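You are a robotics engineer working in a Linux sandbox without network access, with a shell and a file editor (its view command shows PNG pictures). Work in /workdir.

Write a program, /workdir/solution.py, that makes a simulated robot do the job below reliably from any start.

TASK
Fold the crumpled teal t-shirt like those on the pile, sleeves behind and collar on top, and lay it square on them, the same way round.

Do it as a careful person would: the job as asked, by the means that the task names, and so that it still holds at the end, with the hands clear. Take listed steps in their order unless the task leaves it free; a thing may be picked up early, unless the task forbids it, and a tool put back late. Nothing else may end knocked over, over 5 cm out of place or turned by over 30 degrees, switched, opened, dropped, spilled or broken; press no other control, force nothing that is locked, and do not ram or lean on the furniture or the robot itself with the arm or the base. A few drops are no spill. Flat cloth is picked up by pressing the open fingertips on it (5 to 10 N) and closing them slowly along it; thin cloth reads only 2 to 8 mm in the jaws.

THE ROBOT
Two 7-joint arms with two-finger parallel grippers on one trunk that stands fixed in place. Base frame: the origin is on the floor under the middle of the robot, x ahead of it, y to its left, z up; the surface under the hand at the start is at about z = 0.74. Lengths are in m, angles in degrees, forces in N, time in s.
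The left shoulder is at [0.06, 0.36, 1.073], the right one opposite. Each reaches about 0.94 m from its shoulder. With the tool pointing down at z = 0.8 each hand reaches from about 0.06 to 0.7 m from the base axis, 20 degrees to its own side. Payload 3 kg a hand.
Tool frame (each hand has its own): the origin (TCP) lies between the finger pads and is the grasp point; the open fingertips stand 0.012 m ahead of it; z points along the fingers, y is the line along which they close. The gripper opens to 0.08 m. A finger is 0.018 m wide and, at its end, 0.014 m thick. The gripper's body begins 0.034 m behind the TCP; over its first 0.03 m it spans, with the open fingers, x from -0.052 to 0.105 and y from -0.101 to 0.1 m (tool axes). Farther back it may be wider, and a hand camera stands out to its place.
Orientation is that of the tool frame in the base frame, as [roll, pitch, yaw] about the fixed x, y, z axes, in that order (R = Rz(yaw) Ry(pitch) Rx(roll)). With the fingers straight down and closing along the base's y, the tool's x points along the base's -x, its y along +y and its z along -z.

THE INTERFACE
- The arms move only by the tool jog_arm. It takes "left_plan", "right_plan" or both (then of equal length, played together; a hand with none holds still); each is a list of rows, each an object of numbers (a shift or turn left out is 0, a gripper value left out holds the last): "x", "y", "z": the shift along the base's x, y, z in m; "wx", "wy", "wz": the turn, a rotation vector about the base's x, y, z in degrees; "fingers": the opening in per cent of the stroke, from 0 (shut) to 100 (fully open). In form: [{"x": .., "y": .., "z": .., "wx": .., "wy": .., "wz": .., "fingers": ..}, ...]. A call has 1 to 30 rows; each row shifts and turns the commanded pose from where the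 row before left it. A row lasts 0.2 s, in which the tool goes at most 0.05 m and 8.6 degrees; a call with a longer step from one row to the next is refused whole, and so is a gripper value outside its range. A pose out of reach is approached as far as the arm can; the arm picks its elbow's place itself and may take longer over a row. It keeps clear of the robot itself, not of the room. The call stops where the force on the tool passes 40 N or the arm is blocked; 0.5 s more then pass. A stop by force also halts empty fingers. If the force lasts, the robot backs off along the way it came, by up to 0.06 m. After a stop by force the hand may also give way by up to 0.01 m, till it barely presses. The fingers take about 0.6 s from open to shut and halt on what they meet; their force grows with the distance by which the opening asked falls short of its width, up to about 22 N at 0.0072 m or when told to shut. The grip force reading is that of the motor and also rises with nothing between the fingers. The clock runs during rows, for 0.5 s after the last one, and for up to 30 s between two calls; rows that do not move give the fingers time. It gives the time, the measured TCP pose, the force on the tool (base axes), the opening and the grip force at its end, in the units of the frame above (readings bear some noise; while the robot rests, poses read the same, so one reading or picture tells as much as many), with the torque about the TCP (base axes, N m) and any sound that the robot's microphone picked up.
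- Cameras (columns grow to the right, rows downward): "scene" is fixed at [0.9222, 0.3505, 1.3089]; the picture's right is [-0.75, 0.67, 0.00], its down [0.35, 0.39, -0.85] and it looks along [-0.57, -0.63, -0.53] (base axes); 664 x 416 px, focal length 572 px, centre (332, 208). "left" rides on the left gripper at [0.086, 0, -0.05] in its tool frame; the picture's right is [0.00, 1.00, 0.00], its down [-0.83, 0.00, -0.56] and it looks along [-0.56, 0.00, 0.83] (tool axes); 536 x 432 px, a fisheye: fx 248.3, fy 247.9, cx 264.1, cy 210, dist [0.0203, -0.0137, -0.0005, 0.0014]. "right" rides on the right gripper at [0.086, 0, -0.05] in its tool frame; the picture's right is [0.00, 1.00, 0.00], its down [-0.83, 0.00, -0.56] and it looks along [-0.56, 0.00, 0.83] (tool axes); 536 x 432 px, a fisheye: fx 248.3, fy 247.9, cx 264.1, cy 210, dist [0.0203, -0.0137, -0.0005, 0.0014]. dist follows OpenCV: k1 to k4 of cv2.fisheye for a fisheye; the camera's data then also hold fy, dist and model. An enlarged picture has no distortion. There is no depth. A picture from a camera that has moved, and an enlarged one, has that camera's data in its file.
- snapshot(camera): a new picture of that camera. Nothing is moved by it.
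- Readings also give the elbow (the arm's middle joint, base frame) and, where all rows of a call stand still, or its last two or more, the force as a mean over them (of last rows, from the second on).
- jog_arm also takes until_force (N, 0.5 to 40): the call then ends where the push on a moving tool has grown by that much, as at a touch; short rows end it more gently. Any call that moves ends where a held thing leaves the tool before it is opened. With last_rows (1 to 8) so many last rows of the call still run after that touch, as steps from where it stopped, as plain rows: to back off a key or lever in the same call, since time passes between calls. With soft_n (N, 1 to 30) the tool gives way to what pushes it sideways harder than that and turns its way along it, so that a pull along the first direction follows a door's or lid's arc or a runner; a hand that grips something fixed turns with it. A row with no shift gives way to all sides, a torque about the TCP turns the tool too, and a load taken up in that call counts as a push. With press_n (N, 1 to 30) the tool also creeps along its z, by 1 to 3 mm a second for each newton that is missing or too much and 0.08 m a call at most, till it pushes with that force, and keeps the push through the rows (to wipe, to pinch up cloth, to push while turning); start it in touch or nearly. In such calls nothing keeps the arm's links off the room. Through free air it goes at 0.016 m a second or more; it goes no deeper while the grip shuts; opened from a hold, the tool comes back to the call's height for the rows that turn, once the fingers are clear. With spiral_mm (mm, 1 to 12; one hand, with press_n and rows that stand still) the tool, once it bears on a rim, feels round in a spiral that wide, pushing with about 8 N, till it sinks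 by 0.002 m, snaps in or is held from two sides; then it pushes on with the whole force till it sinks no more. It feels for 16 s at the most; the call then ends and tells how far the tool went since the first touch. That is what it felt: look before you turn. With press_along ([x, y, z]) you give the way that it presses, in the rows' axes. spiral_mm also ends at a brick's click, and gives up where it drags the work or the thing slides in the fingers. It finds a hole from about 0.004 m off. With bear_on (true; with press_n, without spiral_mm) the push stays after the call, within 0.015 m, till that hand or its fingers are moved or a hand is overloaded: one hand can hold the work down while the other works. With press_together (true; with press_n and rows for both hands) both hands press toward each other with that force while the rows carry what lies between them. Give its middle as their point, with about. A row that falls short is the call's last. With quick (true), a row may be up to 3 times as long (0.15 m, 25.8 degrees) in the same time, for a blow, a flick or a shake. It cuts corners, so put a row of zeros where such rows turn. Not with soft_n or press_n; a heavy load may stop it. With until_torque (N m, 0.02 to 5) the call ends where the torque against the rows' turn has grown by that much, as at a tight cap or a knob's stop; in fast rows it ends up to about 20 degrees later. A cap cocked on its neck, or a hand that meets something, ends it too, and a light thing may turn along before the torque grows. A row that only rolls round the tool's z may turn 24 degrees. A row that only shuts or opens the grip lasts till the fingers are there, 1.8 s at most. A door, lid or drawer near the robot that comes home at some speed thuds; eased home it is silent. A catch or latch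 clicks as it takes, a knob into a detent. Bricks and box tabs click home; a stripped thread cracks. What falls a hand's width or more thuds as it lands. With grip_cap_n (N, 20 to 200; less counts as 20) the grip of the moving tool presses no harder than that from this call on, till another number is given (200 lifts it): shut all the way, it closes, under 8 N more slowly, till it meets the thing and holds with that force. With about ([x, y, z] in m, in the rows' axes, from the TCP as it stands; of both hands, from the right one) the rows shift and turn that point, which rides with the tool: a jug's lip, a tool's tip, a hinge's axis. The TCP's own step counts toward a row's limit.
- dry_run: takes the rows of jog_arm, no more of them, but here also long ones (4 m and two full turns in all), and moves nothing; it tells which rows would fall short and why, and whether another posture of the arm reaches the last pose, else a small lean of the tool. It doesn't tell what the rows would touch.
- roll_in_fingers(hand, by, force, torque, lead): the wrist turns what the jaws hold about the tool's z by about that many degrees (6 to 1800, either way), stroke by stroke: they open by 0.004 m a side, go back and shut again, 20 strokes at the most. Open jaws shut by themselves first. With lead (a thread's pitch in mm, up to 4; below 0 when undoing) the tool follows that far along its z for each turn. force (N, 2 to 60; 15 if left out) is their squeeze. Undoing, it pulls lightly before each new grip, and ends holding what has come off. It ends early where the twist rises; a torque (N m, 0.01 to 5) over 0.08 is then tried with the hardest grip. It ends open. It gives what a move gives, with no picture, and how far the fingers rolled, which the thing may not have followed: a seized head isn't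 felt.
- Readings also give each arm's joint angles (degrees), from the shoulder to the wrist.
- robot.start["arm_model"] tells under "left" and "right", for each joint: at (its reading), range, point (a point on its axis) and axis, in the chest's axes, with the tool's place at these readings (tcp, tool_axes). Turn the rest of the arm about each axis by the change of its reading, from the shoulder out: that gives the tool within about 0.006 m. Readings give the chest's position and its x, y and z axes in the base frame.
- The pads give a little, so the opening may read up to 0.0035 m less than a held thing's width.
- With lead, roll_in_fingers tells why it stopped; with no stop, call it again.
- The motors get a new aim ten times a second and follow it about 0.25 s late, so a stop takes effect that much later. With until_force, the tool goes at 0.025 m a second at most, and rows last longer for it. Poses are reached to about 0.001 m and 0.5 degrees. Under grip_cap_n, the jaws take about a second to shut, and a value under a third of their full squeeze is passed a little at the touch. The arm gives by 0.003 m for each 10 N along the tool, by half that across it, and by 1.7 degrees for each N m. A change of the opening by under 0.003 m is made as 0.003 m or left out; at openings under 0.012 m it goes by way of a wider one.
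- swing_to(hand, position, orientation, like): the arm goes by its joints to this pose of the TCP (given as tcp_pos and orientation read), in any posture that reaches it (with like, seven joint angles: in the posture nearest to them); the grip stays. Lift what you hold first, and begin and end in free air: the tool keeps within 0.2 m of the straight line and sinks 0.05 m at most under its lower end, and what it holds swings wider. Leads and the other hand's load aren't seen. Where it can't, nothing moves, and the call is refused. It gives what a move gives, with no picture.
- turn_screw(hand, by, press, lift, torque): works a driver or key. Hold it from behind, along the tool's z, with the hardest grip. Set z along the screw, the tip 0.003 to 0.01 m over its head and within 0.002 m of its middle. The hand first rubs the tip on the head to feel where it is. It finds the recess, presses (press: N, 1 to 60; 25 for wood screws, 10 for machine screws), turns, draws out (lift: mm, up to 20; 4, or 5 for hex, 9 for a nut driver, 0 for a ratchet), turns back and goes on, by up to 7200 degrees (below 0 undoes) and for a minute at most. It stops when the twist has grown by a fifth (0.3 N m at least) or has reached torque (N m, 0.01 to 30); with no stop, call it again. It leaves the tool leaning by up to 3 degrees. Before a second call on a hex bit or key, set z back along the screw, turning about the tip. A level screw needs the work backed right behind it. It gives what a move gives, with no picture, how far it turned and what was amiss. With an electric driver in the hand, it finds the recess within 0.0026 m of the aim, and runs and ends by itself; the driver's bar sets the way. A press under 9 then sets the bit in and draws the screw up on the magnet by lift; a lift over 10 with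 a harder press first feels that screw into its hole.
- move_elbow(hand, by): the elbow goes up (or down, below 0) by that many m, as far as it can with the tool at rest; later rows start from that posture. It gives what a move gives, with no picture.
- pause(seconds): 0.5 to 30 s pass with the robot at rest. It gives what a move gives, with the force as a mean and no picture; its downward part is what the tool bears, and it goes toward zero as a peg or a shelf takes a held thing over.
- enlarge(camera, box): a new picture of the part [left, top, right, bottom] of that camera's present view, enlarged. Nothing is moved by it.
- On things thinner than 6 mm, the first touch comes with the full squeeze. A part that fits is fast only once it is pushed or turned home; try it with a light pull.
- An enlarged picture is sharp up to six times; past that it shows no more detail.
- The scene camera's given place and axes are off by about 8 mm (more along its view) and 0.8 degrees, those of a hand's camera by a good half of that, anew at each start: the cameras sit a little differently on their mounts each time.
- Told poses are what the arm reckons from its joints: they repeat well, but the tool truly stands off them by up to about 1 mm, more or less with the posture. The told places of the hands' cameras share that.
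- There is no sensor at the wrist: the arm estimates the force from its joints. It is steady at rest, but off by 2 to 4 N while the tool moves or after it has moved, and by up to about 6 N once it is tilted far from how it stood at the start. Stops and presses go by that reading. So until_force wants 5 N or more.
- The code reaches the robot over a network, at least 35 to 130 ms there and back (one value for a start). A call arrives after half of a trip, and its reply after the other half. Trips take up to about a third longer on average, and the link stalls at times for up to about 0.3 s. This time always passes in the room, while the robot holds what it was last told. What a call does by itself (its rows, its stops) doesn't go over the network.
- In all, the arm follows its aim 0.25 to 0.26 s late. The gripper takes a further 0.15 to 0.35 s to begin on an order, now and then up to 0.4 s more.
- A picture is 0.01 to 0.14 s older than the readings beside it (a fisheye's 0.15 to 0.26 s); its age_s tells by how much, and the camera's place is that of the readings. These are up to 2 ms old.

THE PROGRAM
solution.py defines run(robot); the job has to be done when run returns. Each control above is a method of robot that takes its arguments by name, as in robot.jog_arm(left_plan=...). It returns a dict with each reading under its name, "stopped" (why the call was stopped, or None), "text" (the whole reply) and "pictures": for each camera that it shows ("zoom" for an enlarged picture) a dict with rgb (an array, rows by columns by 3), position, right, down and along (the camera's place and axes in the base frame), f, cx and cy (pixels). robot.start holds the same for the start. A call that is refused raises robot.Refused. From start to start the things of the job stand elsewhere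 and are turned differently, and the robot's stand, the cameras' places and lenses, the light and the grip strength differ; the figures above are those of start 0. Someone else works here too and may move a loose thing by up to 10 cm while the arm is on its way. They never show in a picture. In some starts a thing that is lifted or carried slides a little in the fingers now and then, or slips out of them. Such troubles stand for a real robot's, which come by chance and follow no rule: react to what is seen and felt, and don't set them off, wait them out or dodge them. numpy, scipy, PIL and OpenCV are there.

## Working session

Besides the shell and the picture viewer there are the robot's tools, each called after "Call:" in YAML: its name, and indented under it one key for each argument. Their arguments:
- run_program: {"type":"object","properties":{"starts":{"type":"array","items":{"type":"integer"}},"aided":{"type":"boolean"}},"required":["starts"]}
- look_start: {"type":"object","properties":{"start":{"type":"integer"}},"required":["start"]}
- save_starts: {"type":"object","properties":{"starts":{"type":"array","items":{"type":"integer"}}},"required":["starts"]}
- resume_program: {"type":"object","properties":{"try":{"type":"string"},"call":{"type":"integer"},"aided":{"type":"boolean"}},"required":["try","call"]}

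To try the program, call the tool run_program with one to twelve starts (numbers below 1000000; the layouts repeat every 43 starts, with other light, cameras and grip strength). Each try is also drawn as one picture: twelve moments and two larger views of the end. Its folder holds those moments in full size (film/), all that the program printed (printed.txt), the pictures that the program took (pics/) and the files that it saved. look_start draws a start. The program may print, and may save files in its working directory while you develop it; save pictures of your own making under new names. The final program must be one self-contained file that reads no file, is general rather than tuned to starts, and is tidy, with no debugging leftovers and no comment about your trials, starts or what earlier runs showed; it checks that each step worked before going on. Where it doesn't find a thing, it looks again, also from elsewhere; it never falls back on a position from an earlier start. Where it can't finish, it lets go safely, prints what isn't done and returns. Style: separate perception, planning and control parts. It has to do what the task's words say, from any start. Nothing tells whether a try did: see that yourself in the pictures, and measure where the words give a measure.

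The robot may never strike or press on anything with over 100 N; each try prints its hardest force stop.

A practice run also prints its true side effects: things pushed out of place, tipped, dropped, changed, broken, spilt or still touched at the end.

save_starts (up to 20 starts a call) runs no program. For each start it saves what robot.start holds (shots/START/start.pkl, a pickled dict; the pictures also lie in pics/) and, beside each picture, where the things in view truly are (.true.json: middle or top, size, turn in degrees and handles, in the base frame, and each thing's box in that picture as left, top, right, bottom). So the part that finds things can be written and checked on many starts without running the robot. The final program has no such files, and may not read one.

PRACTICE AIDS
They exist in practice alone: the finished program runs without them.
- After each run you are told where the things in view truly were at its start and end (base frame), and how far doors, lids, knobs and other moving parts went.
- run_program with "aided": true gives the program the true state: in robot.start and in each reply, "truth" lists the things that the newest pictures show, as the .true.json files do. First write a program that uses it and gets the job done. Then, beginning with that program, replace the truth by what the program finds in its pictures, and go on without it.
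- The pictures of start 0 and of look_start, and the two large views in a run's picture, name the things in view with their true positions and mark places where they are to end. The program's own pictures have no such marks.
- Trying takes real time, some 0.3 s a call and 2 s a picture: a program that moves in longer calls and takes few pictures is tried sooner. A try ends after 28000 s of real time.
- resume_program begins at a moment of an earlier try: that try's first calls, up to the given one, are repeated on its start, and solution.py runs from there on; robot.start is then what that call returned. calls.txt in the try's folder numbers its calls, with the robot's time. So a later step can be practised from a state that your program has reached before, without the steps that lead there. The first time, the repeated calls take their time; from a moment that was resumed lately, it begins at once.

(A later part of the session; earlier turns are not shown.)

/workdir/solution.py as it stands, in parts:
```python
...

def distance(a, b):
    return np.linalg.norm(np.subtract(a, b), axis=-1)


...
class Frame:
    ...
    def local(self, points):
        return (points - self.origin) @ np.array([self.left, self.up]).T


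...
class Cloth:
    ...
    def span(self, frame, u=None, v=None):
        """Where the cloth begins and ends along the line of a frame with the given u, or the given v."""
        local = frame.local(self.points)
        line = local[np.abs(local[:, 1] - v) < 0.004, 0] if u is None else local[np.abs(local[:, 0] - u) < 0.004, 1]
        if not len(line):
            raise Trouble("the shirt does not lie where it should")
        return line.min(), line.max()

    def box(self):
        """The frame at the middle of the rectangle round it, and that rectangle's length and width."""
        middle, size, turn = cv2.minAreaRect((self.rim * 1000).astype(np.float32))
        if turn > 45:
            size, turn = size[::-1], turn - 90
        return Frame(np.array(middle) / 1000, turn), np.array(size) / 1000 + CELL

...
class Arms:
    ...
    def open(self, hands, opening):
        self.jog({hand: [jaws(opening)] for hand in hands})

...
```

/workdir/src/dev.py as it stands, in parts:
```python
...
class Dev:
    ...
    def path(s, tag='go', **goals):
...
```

```bash
cd /workdir && cat p/z_dbg.py && grep -n '#DBG' p/*.py; ls tools; cat tools/fin2.py; ls runs | tail -5; ls runs/083 | head -20
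```

```text
T0 = time.time(); COUNT = [0]  #DBG
def log(arms, options):  #DBG
    l = arms.state  #DBG
    open('log.txt', 'a').write(f"t={l['time']} wall={time.time()-T0:.0f} {options} stop={l['stopped']} " + ' '.join(f"{h[0]}:{arms.pose(h).round(3).tolist()} w={l[h+'_grip_width']} g={l[h+'_finger_force']} E={np.round(l[h+'_elbow'],2).tolist()} q3={l[h+'_joint angles'][2]}" for h in HANDS) + ' ' + ' | '.join(x for x in l['text'].split('\n') if not x.startswith(('time', 'left_', 'right_', 'chest', 'left joints', 'right joints')))[:300] + '\n')  #DBG
def keep(name, reply, cam):  #DBG
    COUNT[0] += name is None; LAST.update(reply)  #DBG
    pickle.dump(dict(reply['pictures'][cam], truth=reply.get('truth')), open(f'{name or COUNT[0]}.pkl', 'wb'))  #DBG
def side_shot(arms, name):  #DBG
    keep(name, arms.robot.snapshot(camera='scene'), 'scene')  #DBG
def truth(arms):  #DBG
    for t in LAST.get('truth') or []:  #DBG
        if t['name'] == 'teal t-shirt': return t  #DBG
def mark(*marks):  #DBG
    name = f'{COUNT[0]}.marks'  #DBG
    old = pickle.load(open(name, 'rb')) if name in MARKED else []  #DBG
    MARKED.add(name); pickle.dump(old + [np.array(m) for m in marks], open(name, 'wb'))  #DBG
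def tell_truth(site, top):  #DBG
    u, v = site.pile.local(top.rim).T  #DBG
    T = [t for t in LAST.get('truth') or [] if 'shirt' in t['name']]  #DBG
    if len(T) > 1 and 'corners' in T[0]: F = Frame(T[1]['centre'][:2], T[1]['yaw'] + 90); note('  truth', F.local(np.array(T[0]['corners'])[:, :2]), 'own', F.local(np.array(T[0]['own_corners'])[:, :2]), 'neck', F.local(np.array(T[0]['neck'][:2])), T[0]['top_z'], 'est', F.local(site.pile.origin))  #DBG
    note('stacked', np.array([u.min(), u.max(), v.min(), v.max()]), site.pile.local(top.print_middle) - site.print_place, top.area / top.box()[1].prod())  #DBG
MARKED = set(); LAST = {}  #DBG
def note(*a):  #DBG
    open('notes.txt', 'a').write(f'[{COUNT[0]}] ' + ' '.join(str(np.round(x, 3).tolist() if isinstance(x, (np.ndarray, float)) else x) for x in a) + '\n')  #DBG

_run = run  #DBG
def run(robot):  #DBG
    try: (globals().get('main') or _run)(robot)  #DBG
    except Exception as e:  #DBG
        import traceback; note(traceback.format_exc()); print(repr(e)[:100])  #DBG
p/a_head.py:8:import pickle, time  #DBG
p/b_perc.py:206:    note('  flat', checks, np.array([frame.local(t) for t in collar]), frame.local(cloth.print_middle), np.array(widths), u.max(), u.min(), frame.origin, frame.yaw)  #DBG
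p/d_ctrl.py:35:        log(self, options)  #DBG
p/d_ctrl.py:73:        log(self, f'swing {hand} {joints.round().tolist()} ' + str(np.round(self.state[hand + "_joint angles"]).tolist()))  #DBG
p/d_ctrl.py:83:        mark(*[g.point for g in grips])  #DBG
p/d_ctrl.py:95:            note('  pinch', {g.hand: (self.pose(g.hand).round(3).tolist(), self.state[g.hand + "_grip_width"]) for g in grips})  #DBG
p/d_ctrl.py:130:        keep(None, dict(reply, pictures={'right': dict(picture, centre=np.round(point, 2))}), 'right')  #DBG
p/e_job.py:39:        note('cal', len(pictures), error * 1000, top, misfit, 'pile', frame.origin, frame.yaw, pile.shape(), 'edges', np.array(edges))  #DBG
p/e_job.py:119:        note('spread', step, 'hem', hem and np.array(hem), 'printed', cloth.printed, 'area', cloth.area)  #DBG
p/e_job.py:128:            note('trouble', trouble)  #DBG
p/e_job.py:151:        note('  own', [frame.local(np.array(c[:2])).round(3).tolist() for c in (truth(arms) or {}).get('own_corners', [])])  #DBG
p/e_job.py:152:        note('sides', sides.T)  #DBG
p/e_job.py:157:    note('strip', sides.T, frame.local(cloth.print_middle))  #DBG
p/e_job.py:175:    note('  push', by, done, arms.state['stopped'], arms.state['right_wrist_force'])  #DBG
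p/e_job.py:192:            note('pushed', towards, by, site.pile.origin, site.pile.yaw, seen is not None)  #DBG
p/e_job.py:228:    tell_truth(site, top)  #DBG
p/e_job.py:230:    note('  out', overhang, top.bulge(site.pile))  #DBG
p/e_job.py:262:    if top: tell_truth(site, top)  #DBG
p/e_job.py:276:            note('TROUBLE', trouble)  #DBG
p/z_dbg.py:1:T0 = time.time(); COUNT = [0]  #DBG
p/z_dbg.py:2:def log(arms, options):  #DBG
p/z_dbg.py:3:    l = arms.state  #DBG
p/z_dbg.py:4:    open('log.txt', 'a').write(f"t={l['time']} wall={time.time()-T0:.0f} {options} stop={l['stopped']} " + ' '.join(f"{h[0]}:{arms.pose(h).round(3).tolist()} w={l[h+'_grip_width']} g={l[h+'_finger_force']} E={np.round(l[h+'_elbow'],2).tolist()} q3={l[h+'_joint angles'][2]}" for h in HANDS) + ' ' + ' | '.join(x for x in l['text'].split('\n') if not x.startswith(('time', 'left_', 'right_', 'chest', 'left joints', 'right joints')))[:300] + '\n')  #DBG
p/z_dbg.py:5:def keep(name, reply, cam):  #DBG
p/z_dbg.py:6:    COUNT[0] += name is None; LAST.update(reply)  #DBG
p/z_dbg.py:7:    pickle.dump(dict(reply['pictures'][cam], truth=reply.get('truth')), open(f'{name or COUNT[0]}.pkl', 'wb'))  #DBG
p/z_dbg.py:8:def side_shot(arms, name):  #DBG
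p/z_dbg.py:9:    keep(name, arms.robot.snapshot(camera='scene'), 'scene')  #DBG
p/z_dbg.py:10:def truth(arms):  #DBG
p/z_dbg.py:11:    for t in LAST.get('truth') or []:  #DBG
p/z_dbg.py:12:        if t['name'] == 'teal t-shirt': return t  #DBG
p/z_dbg.py:13:def mark(*marks):  #DBG
p/z_dbg.py:14:    name = f'{COUNT[0]}.marks'  #DBG
p/z_dbg.py:15:    old = pickle.load(open(name, 'rb')) if name in MARKED else []  #DBG
p/z_dbg.py:16:    MARKED.add(name); pickle.dump(old + [np.array(m) for m in marks], open(name, 'wb'))  #DBG
p/z_dbg.py:17:def tell_truth(site, top):  #DBG
p/z_dbg.py:18:    u, v = site.pile.local(top.rim).T  #DBG
p/z_dbg.py:19:    T = [t for t in LAST.get('truth') or [] if 'shirt' in t['name']]  #DBG
p/z_dbg.py:20:    if len(T) > 1 and 'corners' in T[0]: F = Frame(T[1]['centre'][:2], T[1]['yaw'] + 90); note('  truth', F.local(np.array(T[0]['corners'])[:, :2]), 'own', F.local(np.array(T[0]['own_corners'])[:, :2]), 'neck', F.local(np.array(T[0]['neck'][:2])), T[0]['top_z'], 'est', F.local(site.pile.origin))  #DBG
p/z_dbg.py:21:    note('stacked', np.array([u.min(), u.max(), v.min(), v.max()]), site.pile.local(top.print_middle) - site.print_place, top.area / top.box()[1].prod())  #DBG
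p/z_dbg.py:22:MARKED = set(); LAST = {}  #DBG
p/z_dbg.py:23:def note(*a):  #DBG
p/z_dbg.py:24:    open('notes.txt', 'a').write(f'[{COUNT[0]}] ' + ' '.join(str(np.round(x, 3).tolist() if isinstance(x, (np.ndarray, float)) else x) for x in a) + '\n')  #DBG
p/z_dbg.py:26:_run = run  #DBG
p/z_dbg.py:27:def run(robot):  #DBG
p/z_dbg.py:28:    try: (globals().get('main') or _run)(robot)  #DBG
p/z_dbg.py:29:    except Exception as e:  #DBG
p/z_dbg.py:30:        import traceback; note(traceback.format_exc()); print(repr(e)[:100])  #DBG
an.py
both.sh
bul.py
crop.py
ed.py
el.py
fin.py
fin2.py
geo.py
lint.py
m.py
mont.py
ms.py
n.sh
pt.py
r.sh
rej.py
seq.py
show.py
side.py
stick.py
strips.py
tv.py
import sys,glob,os,json,cv2,numpy as np
sys.path.insert(0,'tools')
from geo import *
# fin2.py run[:starts] size : last top view of each try of a clean run, and the stack's measures
G={}; exec(open('solution.py').read(),G)
run,_,only=sys.argv[1].partition(':')
runs=sorted(glob.glob(f'runs/{int(run):03d}_*'),key=lambda r:int(r.split('start')[1]))
if only: runs=[r for r in runs if r.split('start')[1] in only.split(',')]
S=int(sys.argv[2]);H=0.17;ims=[]
def load(f):
    pic=json.load(open(f)); pic={k:(np.array(v) if isinstance(v,list) else v) for k,v in pic.items()}
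    pic['rgb']=cv2.imread(f[:-4]+'png')[...,::-1].copy(); return pic
for r in runs:
    fs=sorted(glob.glob(r+'/pics/*_right.json'),key=lambda f:int(os.path.basename(f).split('_')[0]))
    pic=load(fs[-1]); c=G['find_folded'](pic,0.799,pic['position'][:2],0.25)
    m=c.box()[0].origin if c else pic['position'][:2]
    if c: print(r[5:],len(fs),'size',c.box()[1].round(3),'yaw',round(c.box()[0].yaw,1),'bulge',c.bulge(c.box()[0]).round(3),'|',open(r+'/printed.txt').read().strip().replace('\n',' / ')[:400])
    else: print(r[5:],'no stack',open(r+'/printed.txt').read())
    a=top(pic,0.795,m[0]-H,m[0]+H,m[1]-H,m[1]+H,2*H/S)[:S,:S,::-1]; im=np.zeros((S,S,3),np.uint8)
    im[:a.shape[0],:a.shape[1]]=np.clip(a*(235/max(np.percentile(a.max(2),90),60)),0,255)
    cv2.putText(im,r.split('start')[1],(4,14),0,0.5,(255,0,0),1); ims.append(im)
n=int(os.environ.get('COLS',min(len(runs),1980//S)))
while len(ims)%n: ims.append(ims[0]*0)
cv2.imwrite('view/a.png',np.vstack([np.hstack(ims[i:i+n]) for i in range(0,len(ims),n)]))
083_start326
083_start328
083_start331
083_start335
083_start336ls: cannot access 'runs/083': No such file or directory
```

```bash
cd /workdir && COLS=4 python3 tools/fin2.py 83 480 && cp view/a.png view/b.png && COLS=4 python3 tools/fin2.py 82 480
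```

```text
083_start301 19 size [0.234 0.179] yaw -2.3 bulge 0.006 | The shirt lies folded on the pile.
083_start308 58 size [0.222 0.186] yaw 0.0 bulge 0.006 | This go failed: a part of the shirt sticks out. / This go failed: a part of the shirt sticks out. / The shirt lies folded on the pile.
083_start311 20 size [0.224 0.184] yaw -0.0 bulge 0.008 | The shirt lies folded on the pile.
083_start314 34 size [0.22  0.169] yaw -1.9 bulge 0.003 | This go failed: the left arm fell short. / Spreading the shirt anew: the right arm fell short. / Spreading the shirt anew: the right arm fell short. / Letting go: the left arm fell short. / The shirt lies folded on the pile.
083_start317 19 size [0.237 0.194] yaw -2.2 bulge 0.006 | The shirt lies folded on the pile.
083_start320 21 size [0.23  0.198] yaw 0.0 bulge 0.004 | The shirt lies folded on the pile.
083_start324 39 size [0.23  0.189] yaw -2.2 bulge 0.006 | This go failed: the left arm fell short. / Spreading the shirt anew: stopped in row 5 (right hand): the force on the tool passed its limit at 40 N (the readings are from after the stop); the commanded pose is now the measured one. / The shirt lies folded on the pile.
083_start326 20 size [0.225 0.174] yaw -2.5 bulge 0.004 | The shirt lies folded on the pile.
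083_start328 19 size [0.238 0.19 ] yaw 0.0 bulge 0.01 | The shirt lies folded on the pile.
083_start331 19 size [0.229 0.192] yaw -1.4 bulge 0.007 | The shirt lies folded on the pile.
083_start335 21 size [0.22 0.19] yaw 0.0 bulge 0.004 | The shirt lies folded on the pile.
083_start336 51 size [0.237 0.171] yaw -2.1 bulge 0.005 | This go failed: the sides are not straight and even. / This go failed: stopped in row 18 (right hand): the force on the tool passed its limit at 40 N (the readings are from after the stop); the commanded pose is now the measured one. / The shirt lies folded on the pile.
082_start251 20 size [0.234 0.194] yaw 0.0 bulge 0.008 | The shirt lies folded on the pile.
082_start252 44 size [0.224 0.188] yaw 0.0 bulge 0.006 | This go failed: a part of the shirt sticks out. / The shirt lies folded on the pile.
082_start253 20 size [0.228 0.192] yaw -2.3 bulge 0.007 | The shirt lies folded on the pile.
082_start254 20 size [0.225 0.184] yaw -2.3 bulge 0.007 | The shirt lies folded on the pile.
082_start255 20 size [0.241 0.18 ] yaw -5.1 bulge 0.006 | The shirt lies folded on the pile.
082_start256 20 size [0.224 0.176] yaw 0.0 bulge 0.002 | The shirt lies folded on the pile.
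082_start257 39 size [0.219 0.176] yaw -1.2 bulge 0.005 | This go failed: a part of the shirt sticks out. / The shirt lies folded on the pile.
082_start1000 19 size [0.224 0.178] yaw -2.4 bulge 0.004 | The shirt lies folded on the pile.
082_start5021 20 size [0.235 0.193] yaw -3.4 bulge 0.005 | The shirt lies folded on the pile.
082_start31337 19 size [0.23  0.176] yaw -2.3 bulge 0.006 | The shirt lies folded on the pile.
082_start77777 20 size [0.224 0.182] yaw 0.0 bulge 0.006 | The shirt lies folded on the pile.
082_start424242 21 size [0.217 0.195] yaw -1.2 bulge 0.007 | The shirt lies folded on the pile.
```

View /workdir/view/b.png

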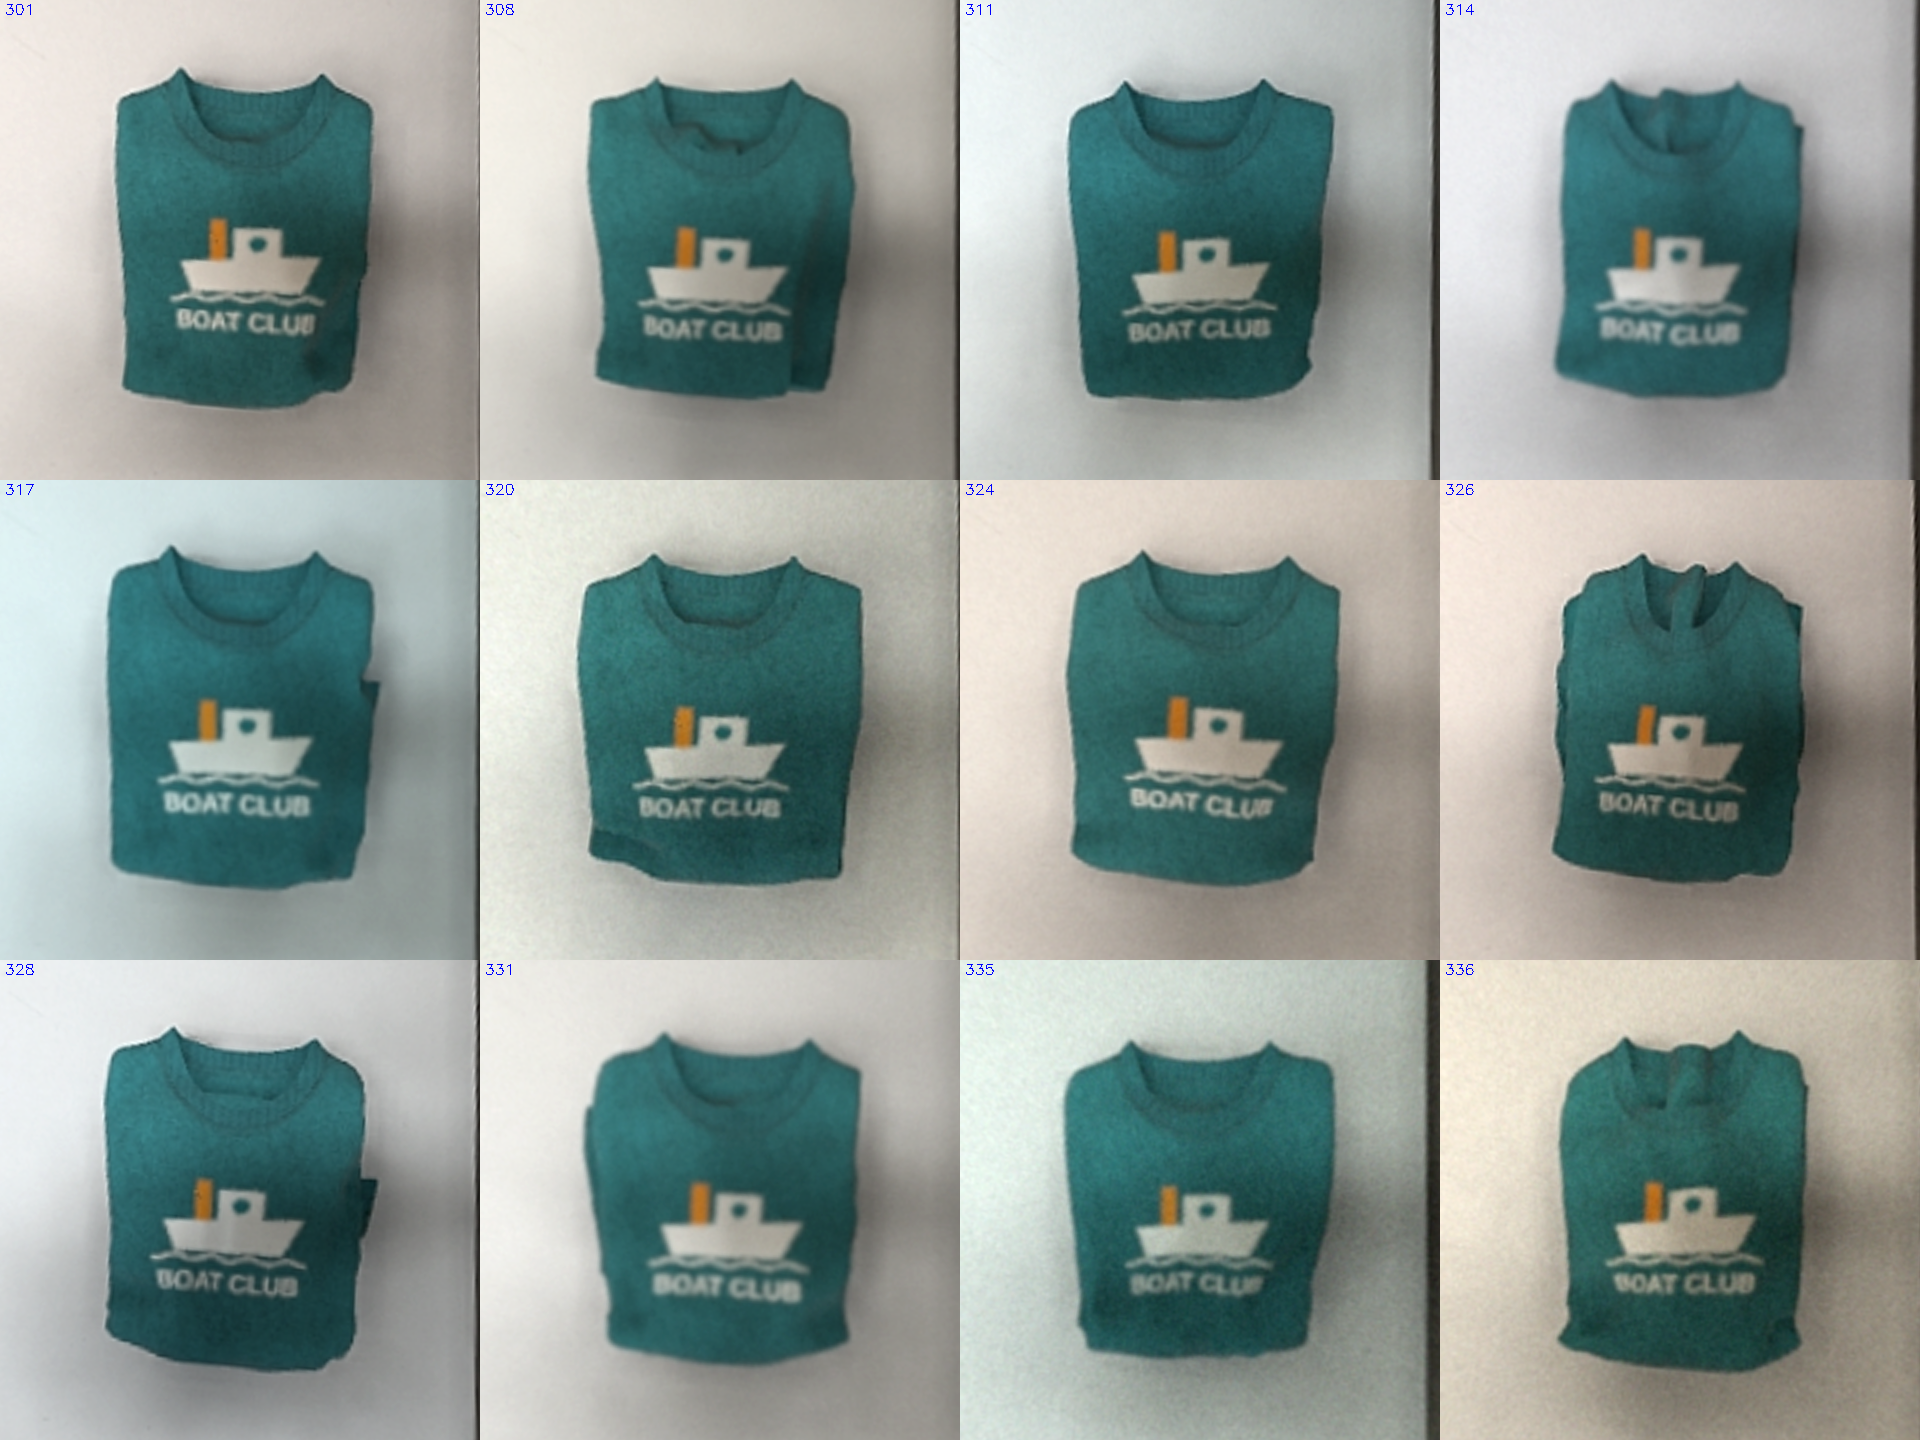

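View /workdir/view/a.png

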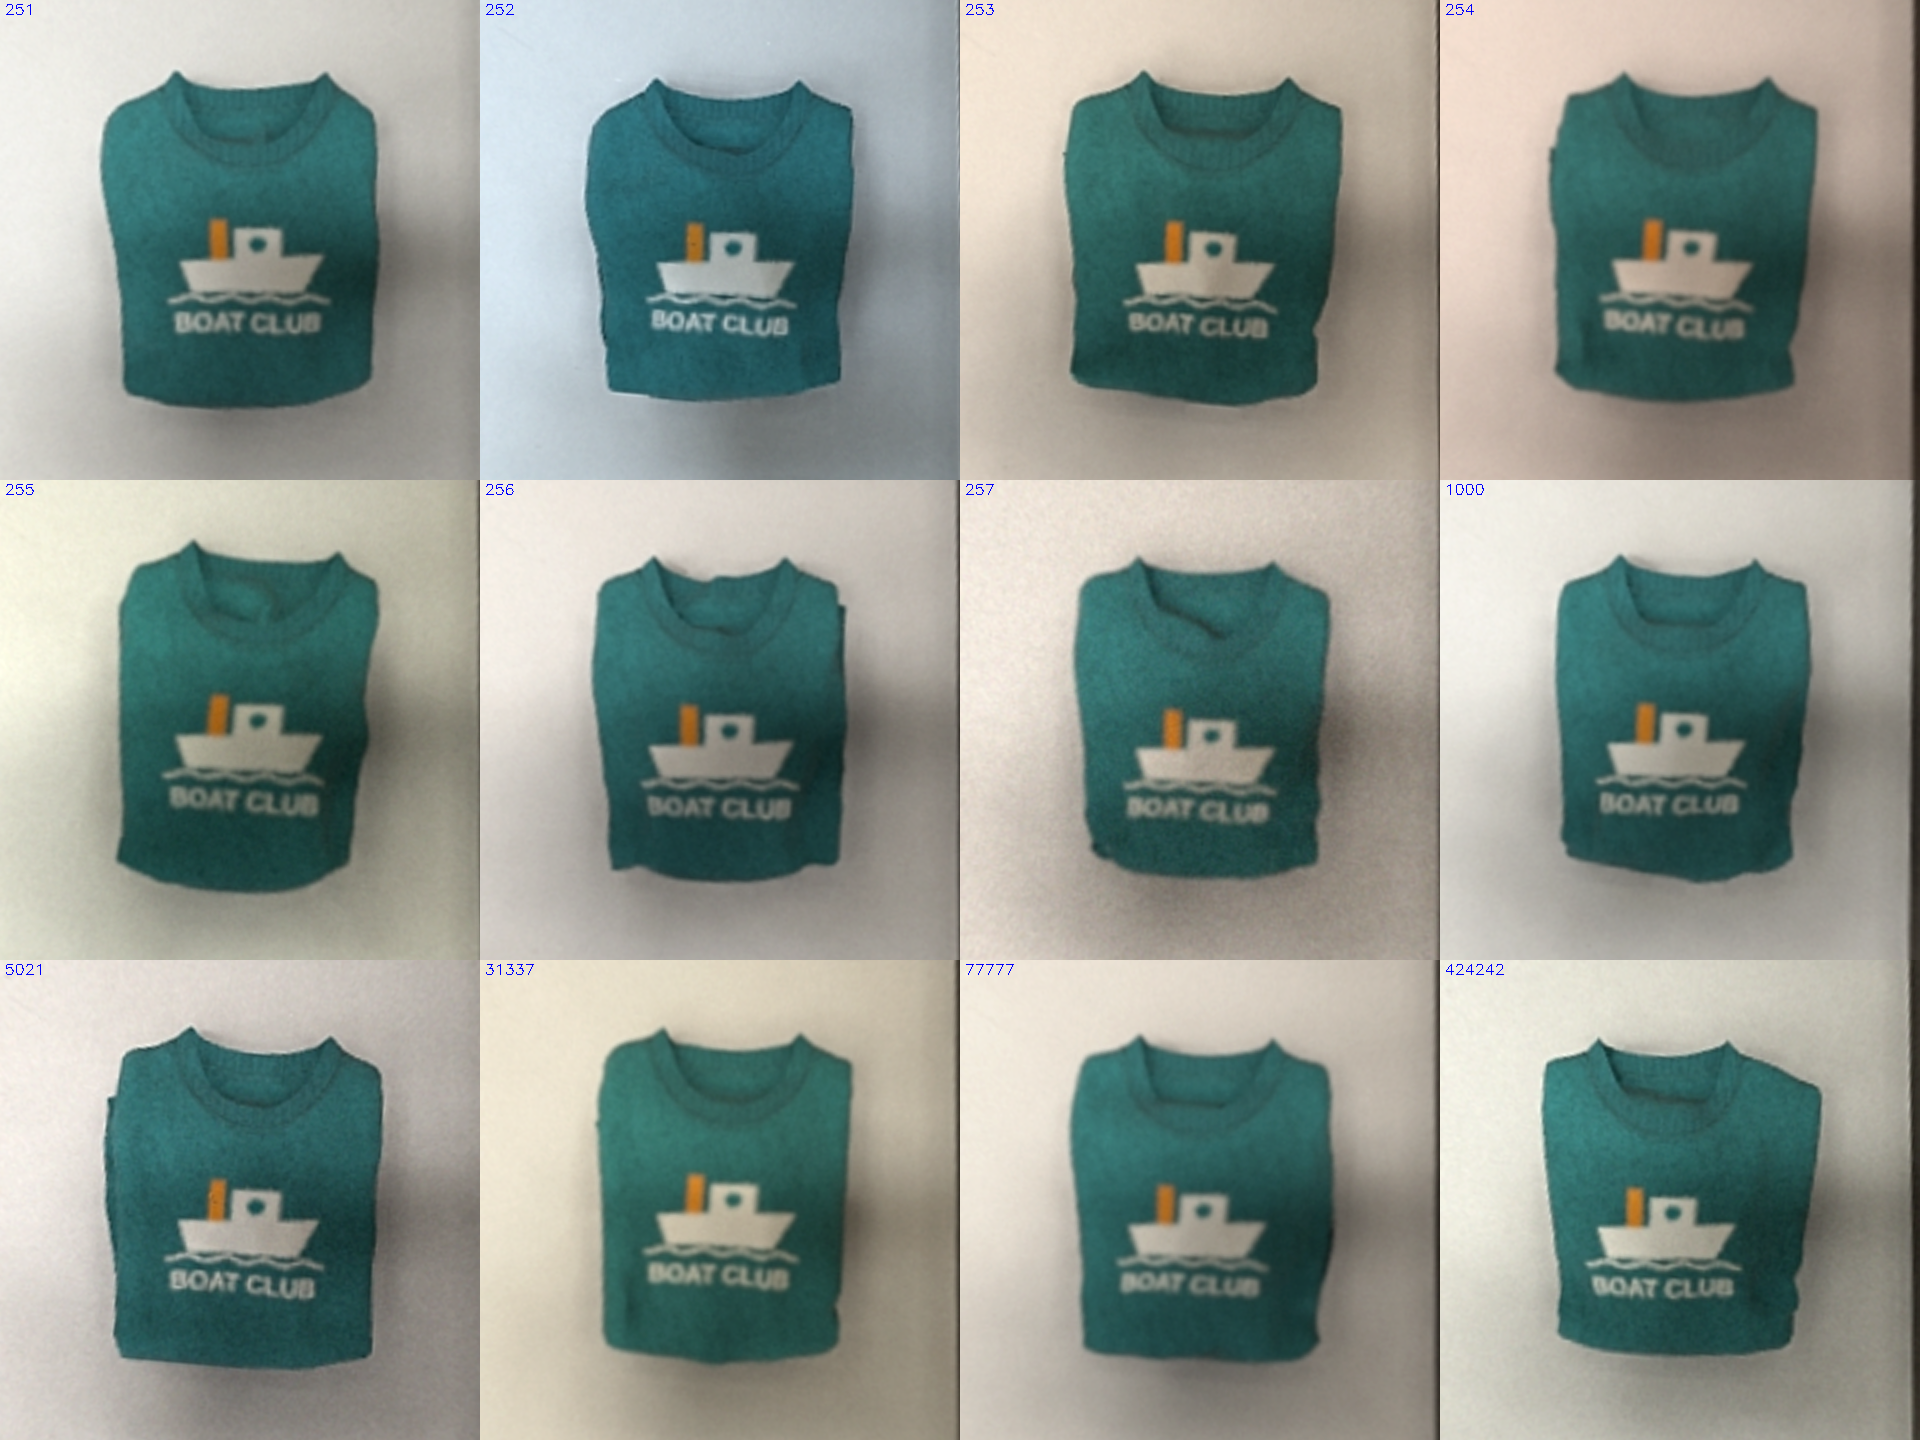

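```bash
cd /workdir && cat > tools/col.py <<'EOF'
import sys,glob,os,json,cv2,numpy as np
G={}; exec(open('solution.py').read(),G)
def load(f):
    pic=json.load(open(f)); pic={k:(np.array(v) if isinstance(v,list) else v) for k,v in pic.items()}
    pic['rgb']=cv2.imread(f[:-4]+'png')[...,::-1].copy(); return pic
def collar(cloth, frame):
    u, v = frame.local(cloth.rim).T
    return [cloth.rim[np.argmax(v + ((s * u > 0.02) & (s * u < 0.09)))] for s in (1, -1)]
for run in sys.argv[1:]:
  for r in sorted(glob.glob(f'runs/{int(run):03d}_*'),key=lambda r:int(r.split('start')[1])):
    fs=sorted(glob.glob(r+'/pics/*_right.json'),key=lambda f:int(os.path.basename(f).split('_')[0]))
    if len(fs)<3: continue
    pic=load(fs[-1]); c=G['find_folded'](pic,0.799,pic['position'][:2],0.25)
    p0=load(fs[2]); c0=G['find_folded'](p0,0.7664,p0['position'][:2],0.25)
    if not c: continue
    fr=c.box()[0]; t=collar(c,fr)
    w=[np.ptp(c.span(fr,v=v)) for v in (-0.07,-0.03,0.02,0.06,0.08)]
    d0=G['distance'](*collar(c0,c0.box()[0])) if c0 else 0
    print(r[5:],'tips',G['distance'](*t).round(3),'pile',np.round(d0,3),'u',fr.local(np.array(t))[:,0].round(3),'w',np.round(w,3),'box',c.box()[1].round(3), c0 and c0.box()[1].round(3))
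EOF
python3 tools/col.py 78 79 80 81 82 83; ls runs/083_start326 runs/083_start326/film; sed -n 1,200p runs/083_start326/calls.txt | cut -c1-160 | tail -60
```

```text
078_start227 tips 0.1 pile 0.098 u [ 0.05 -0.05] w [0.17  0.173 0.181 0.18  0.177] box [0.236 0.187] [0.225 0.184]
078_start228 tips 0.094 pile 0.096 u [ 0.047 -0.047] w [0.162 0.168 0.186 0.182 0.178] box [0.226 0.192] [0.223 0.185]
078_start229 tips 0.104 pile 0.098 u [ 0.049 -0.055] w [0.162 0.172 0.184 0.188 0.19 ] box [0.234 0.192] [0.225 0.186]
078_start230 tips 0.096 pile 0.096 u [ 0.055 -0.041] w [0.162 0.176 0.187 0.182 0.178] box [0.224 0.195] [0.214 0.178]
078_start231 tips 0.098 pile 0.098 u [ 0.039 -0.059] w [0.17  0.174 0.182 0.178 0.176] box [0.224 0.184] [0.221 0.184]
078_start232 tips 0.098 pile 0.098 u [ 0.043 -0.055] w [0.17  0.174 0.182 0.182 0.18 ] box [0.234 0.184] [0.225 0.187]
078_start233 tips 0.096 pile 0.098 u [ 0.044 -0.052] w [0.16  0.169 0.182 0.177 0.177] box [0.224 0.189] [0.222 0.184]
078_start234 tips 0.102 pile 0.1 u [ 0.049 -0.053] w [0.168 0.182 0.186 0.18  0.178] box [0.232 0.188] [0.225 0.187]
078_start235 tips 0.1 pile 0.098 u [ 0.048 -0.052] w [0.166 0.174 0.184 0.184 0.182] box [0.226 0.186] [0.223 0.185]
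078_start236 tips 0.096 pile 0.098 u [ 0.049 -0.047] w [0.158 0.168 0.174 0.178 0.176] box [0.231 0.182] [0.22  0.184]
078_start237 tips 0.102 pile 0.1 u [ 0.045 -0.057] w [0.164 0.17  0.174 0.18  0.18 ] box [0.231 0.184] [0.227 0.189]
078_start238 tips 0.102 pile 0.1 u [ 0.045 -0.057] w [0.172 0.186 0.194 0.198 0.196] box [0.23  0.201] [0.229 0.19 ]
080_start238 tips 0.102 pile 0.1 u [ 0.042 -0.06 ] w [0.174 0.178 0.196 0.198 0.2  ] box [0.237 0.207] [0.229 0.19 ]
081_start239 tips 0.1 pile 0.1 u [ 0.048 -0.052] w [0.167 0.175 0.185 0.177 0.177] box [0.226 0.19 ] [0.224 0.186]
081_start240 tips 0.1 pile 0.096 u [ 0.042 -0.058] w [0.158 0.176 0.178 0.176 0.172] box [0.232 0.187] [0.221 0.183]
081_start241 tips 0.098 pile 0.098 u [ 0.06  -0.038] w [0.162 0.172 0.192 0.198 0.192] box [0.233 0.202] [0.22  0.182]
081_start242 tips 0.106 pile 0.102 u [ 0.05  -0.056] w [0.166 0.174 0.182 0.182 0.182] box [0.238 0.186] [0.229 0.19 ]
081_start243 tips 0.096 pile 0.094 u [ 0.042 -0.054] w [0.166 0.172 0.176 0.184 0.18 ] box [0.223 0.186] [0.215 0.178]
081_start244 tips 0.098 pile 0.098 u [ 0.048 -0.05 ] w [0.16  0.168 0.178 0.178 0.178] box [0.226 0.182] [0.219 0.181]
081_start245 tips 0.098 pile 0.098 u [ 0.052 -0.046] w [0.166 0.174 0.184 0.186 0.182] box [0.235 0.191] [0.218 0.18 ]
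081_start246 tips 0.1 pile 0.1 u [ 0.033 -0.067] w [0.168 0.174 0.188 0.194 0.182] box [0.226 0.2  ] [0.22  0.184]
081_start247 tips 0.098 pile 0.1 u [ 0.041 -0.057] w [0.16  0.16  0.168 0.17  0.172] box [0.237 0.174] [0.219 0.181]
081_start248 tips 0.102 pile 0.102 u [ 0.049 -0.053] w [0.167 0.174 0.182 0.19  0.191] box [0.232 0.194] [0.222 0.182]
081_start249 tips 0.088 pile 0.1 u [ 0.032 -0.056] w [0.162 0.17  0.178 0.186 0.186] box [0.227 0.19 ] [0.222 0.186]
081_start250 tips 0.102 pile 0.094 u [ 0.045 -0.057] w [0.16  0.17  0.18  0.178 0.174] box [0.236 0.187] [0.223 0.184]
082_start251 tips 0.104 pile 0.1 u [ 0.044 -0.06 ] w [0.172 0.178 0.186 0.19  0.188] box [0.234 0.194] [0.224 0.185]
082_start252 tips 0.1 pile 0.096 u [ 0.043 -0.057] w [0.164 0.168 0.184 0.182 0.18 ] box [0.224 0.188] [0.219 0.182]
082_start253 tips 0.1 pile 0.098 u [ 0.043 -0.057] w [0.166 0.174 0.184 0.19  0.186] box [0.228 0.192] [0.223 0.186]
082_start254 tips 0.1 pile 0.096 u [ 0.043 -0.057] w [0.158 0.168 0.176 0.182 0.174] box [0.225 0.184] [0.222 0.182]
082_start255 tips 0.104 pile 0.098 u [ 0.045 -0.06 ] w [0.159 0.165 0.171 0.175 0.177] box [0.241 0.18 ] [0.225 0.186]
082_start256 tips 0.092 pile 0.096 u [ 0.045 -0.047] w [0.16  0.166 0.172 0.17  0.17 ] box [0.224 0.176] [0.219 0.181]
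082_start257 tips 0.094 pile 0.096 u [ 0.044 -0.05 ] w [0.156 0.16  0.17  0.174 0.17 ] box [0.219 0.176] [0.217 0.179]
082_start1000 tips 0.094 pile 0.098 u [ 0.045 -0.049] w [0.156 0.164 0.174 0.174 0.172] box [0.224 0.178] [0.216 0.18 ]
082_start5021 tips 0.098 pile 0.102 u [ 0.041 -0.057] w [0.175 0.183 0.187 0.189 0.182] box [0.235 0.193] [0.228 0.188]
082_start31337 tips 0.1 pile 0.096 u [ 0.046 -0.054] w [0.158 0.164 0.17  0.172 0.17 ] box [0.23  0.176] [0.217 0.181]
082_start77777 tips 0.094 pile 0.096 u [ 0.042 -0.052] w [0.164 0.172 0.178 0.176 0.174] box [0.224 0.182] [0.217 0.18 ]
082_start424242 tips 0.092 pile 0.094 u [ 0.059 -0.033] w [0.166 0.17  0.184 0.192 0.19 ] box [0.217 0.195] [0.217 0.179]
083_start301 tips 0.098 pile 0.096 u [ 0.045 -0.053] w [0.158 0.164 0.174 0.174 0.176] box [0.234 0.179] [0.22  0.183]
083_start308 tips 0.094 pile 0.094 u [ 0.044 -0.05 ] w [0.16  0.168 0.178 0.18  0.178] box [0.222 0.186] [0.218 0.181]
083_start311 tips 0.098 pile 0.096 u [ 0.053 -0.045] w [0.16  0.168 0.174 0.182 0.182] box [0.224 0.184] [0.22  0.182]
083_start314 tips 0.086 pile 0.098 u [ 0.049 -0.037] w [0.158 0.158 0.164 0.162 0.162] box [0.22  0.169] [0.219 0.182]
083_start317 tips 0.102 pile 0.1 u [ 0.052 -0.05 ] w [0.176 0.18  0.19  0.182 0.184] box [0.237 0.194] [0.226 0.188]
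083_start320 tips 0.098 pile 0.096 u [ 0.046 -0.052] w [0.174 0.184 0.196 0.196 0.192] box [0.23  0.198] [0.223 0.184]
083_start324 tips 0.102 pile 0.098 u [ 0.044 -0.058] w [0.166 0.17  0.186 0.182 0.182] box [0.23  0.189] [0.224 0.184]
083_start326 tips 0.068 pile 0.096 u [ 0.031 -0.037] w [0.16  0.162 0.168 0.162 0.162] box [0.225 0.174] [0.219 0.182]
083_start328 tips 0.1 pile 0.098 u [ 0.046 -0.054] w [0.17  0.172 0.174 0.18  0.18 ] box [0.238 0.19 ] [0.223 0.183]
083_start331 tips 0.102 pile 0.096 u [ 0.04  -0.062] w [0.16  0.174 0.186 0.186 0.182] box [0.229 0.192] [0.221 0.182]
083_start335 tips 0.1 pile 0.094 u [ 0.048 -0.052] w [0.158 0.17  0.184 0.186 0.184] box [0.22 0.19] [0.217 0.18 ]
083_start336 tips 0.078 pile 0.1 u [ 0.041 -0.037] w [0.158 0.16  0.166 0.168 0.164] box [0.237 0.171] [0.222 0.184]
runs/083_start326:
calls.txt
film
film.png
pics
printed.txt
solution.py

runs/083_start326/film:
00_0s.png
01_27s.png
02_47s.png
03_69s.png
04_96s.png
05_115s.png
06_146s.png
07_174s.png
08_220s.png
09_275s.png
10_325s.png
11_404s.png
97 224.7 s jog_arm
98 230.8 s jog_arm
99 232.3 s jog_arm
100 235.5 s swing_to
101 239.6 s swing_to
102 243.2 s swing_to
103 245.0 s jog_arm
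104 245.1 s snapshot
105 248.6 s swing_to
106 250.1 s jog_arm
107 250.2 s snapshot
108 257.2 s swing_to
109 258.1 s jog_arm
110 261.2 s jog_arm
111 275.4 s jog_arm
112 276.7 s jog_arm
113 283.2 s swing_to
114 284.0 s jog_arm
115 284.1 s snapshot
116 290.6 s swing_to
117 291.6 s jog_arm
118 294.7 s jog_arm
119 296.7 s jog_arm
120 298.0 s jog_arm
121 304.5 s swing_to
122 305.3 s jog_arm
123 305.3 s snapshot
124 307.9 s swing_to
125 308.6 s jog_arm
126 308.7 s snapshot
127 311.2 s swing_to
128 314.6 s swing_to
129 316.0 s jog_arm
130 318.6 s jog_arm
131 325.0 s jog_arm
132 331.6 s jog_arm
133 332.8 s jog_arm
134 338.4 s jog_arm
135 340.3 s jog_arm
136 343.4 s swing_to
137 348.0 s swing_to
138 354.6 s jog_arm
139 360.0 s jog_arm
140 364.6 s swing_to
141 365.8 s jog_arm
142 365.9 s snapshot
143 369.3 s swing_to
144 370.3 s jog_arm
145 373.3 s jog_arm
146 388.0 s jog_arm
147 389.4 s jog_arm
148 393.5 s swing_to
149 394.3 s jog_arm
150 394.3 s snapshot
151 395.2 s swing_to
152 395.9 s jog_arm
153 396.0 s snapshot
154 398.4 s jog_arm
155 399.2 s jog_arm
156 403.8 s swing_to
```

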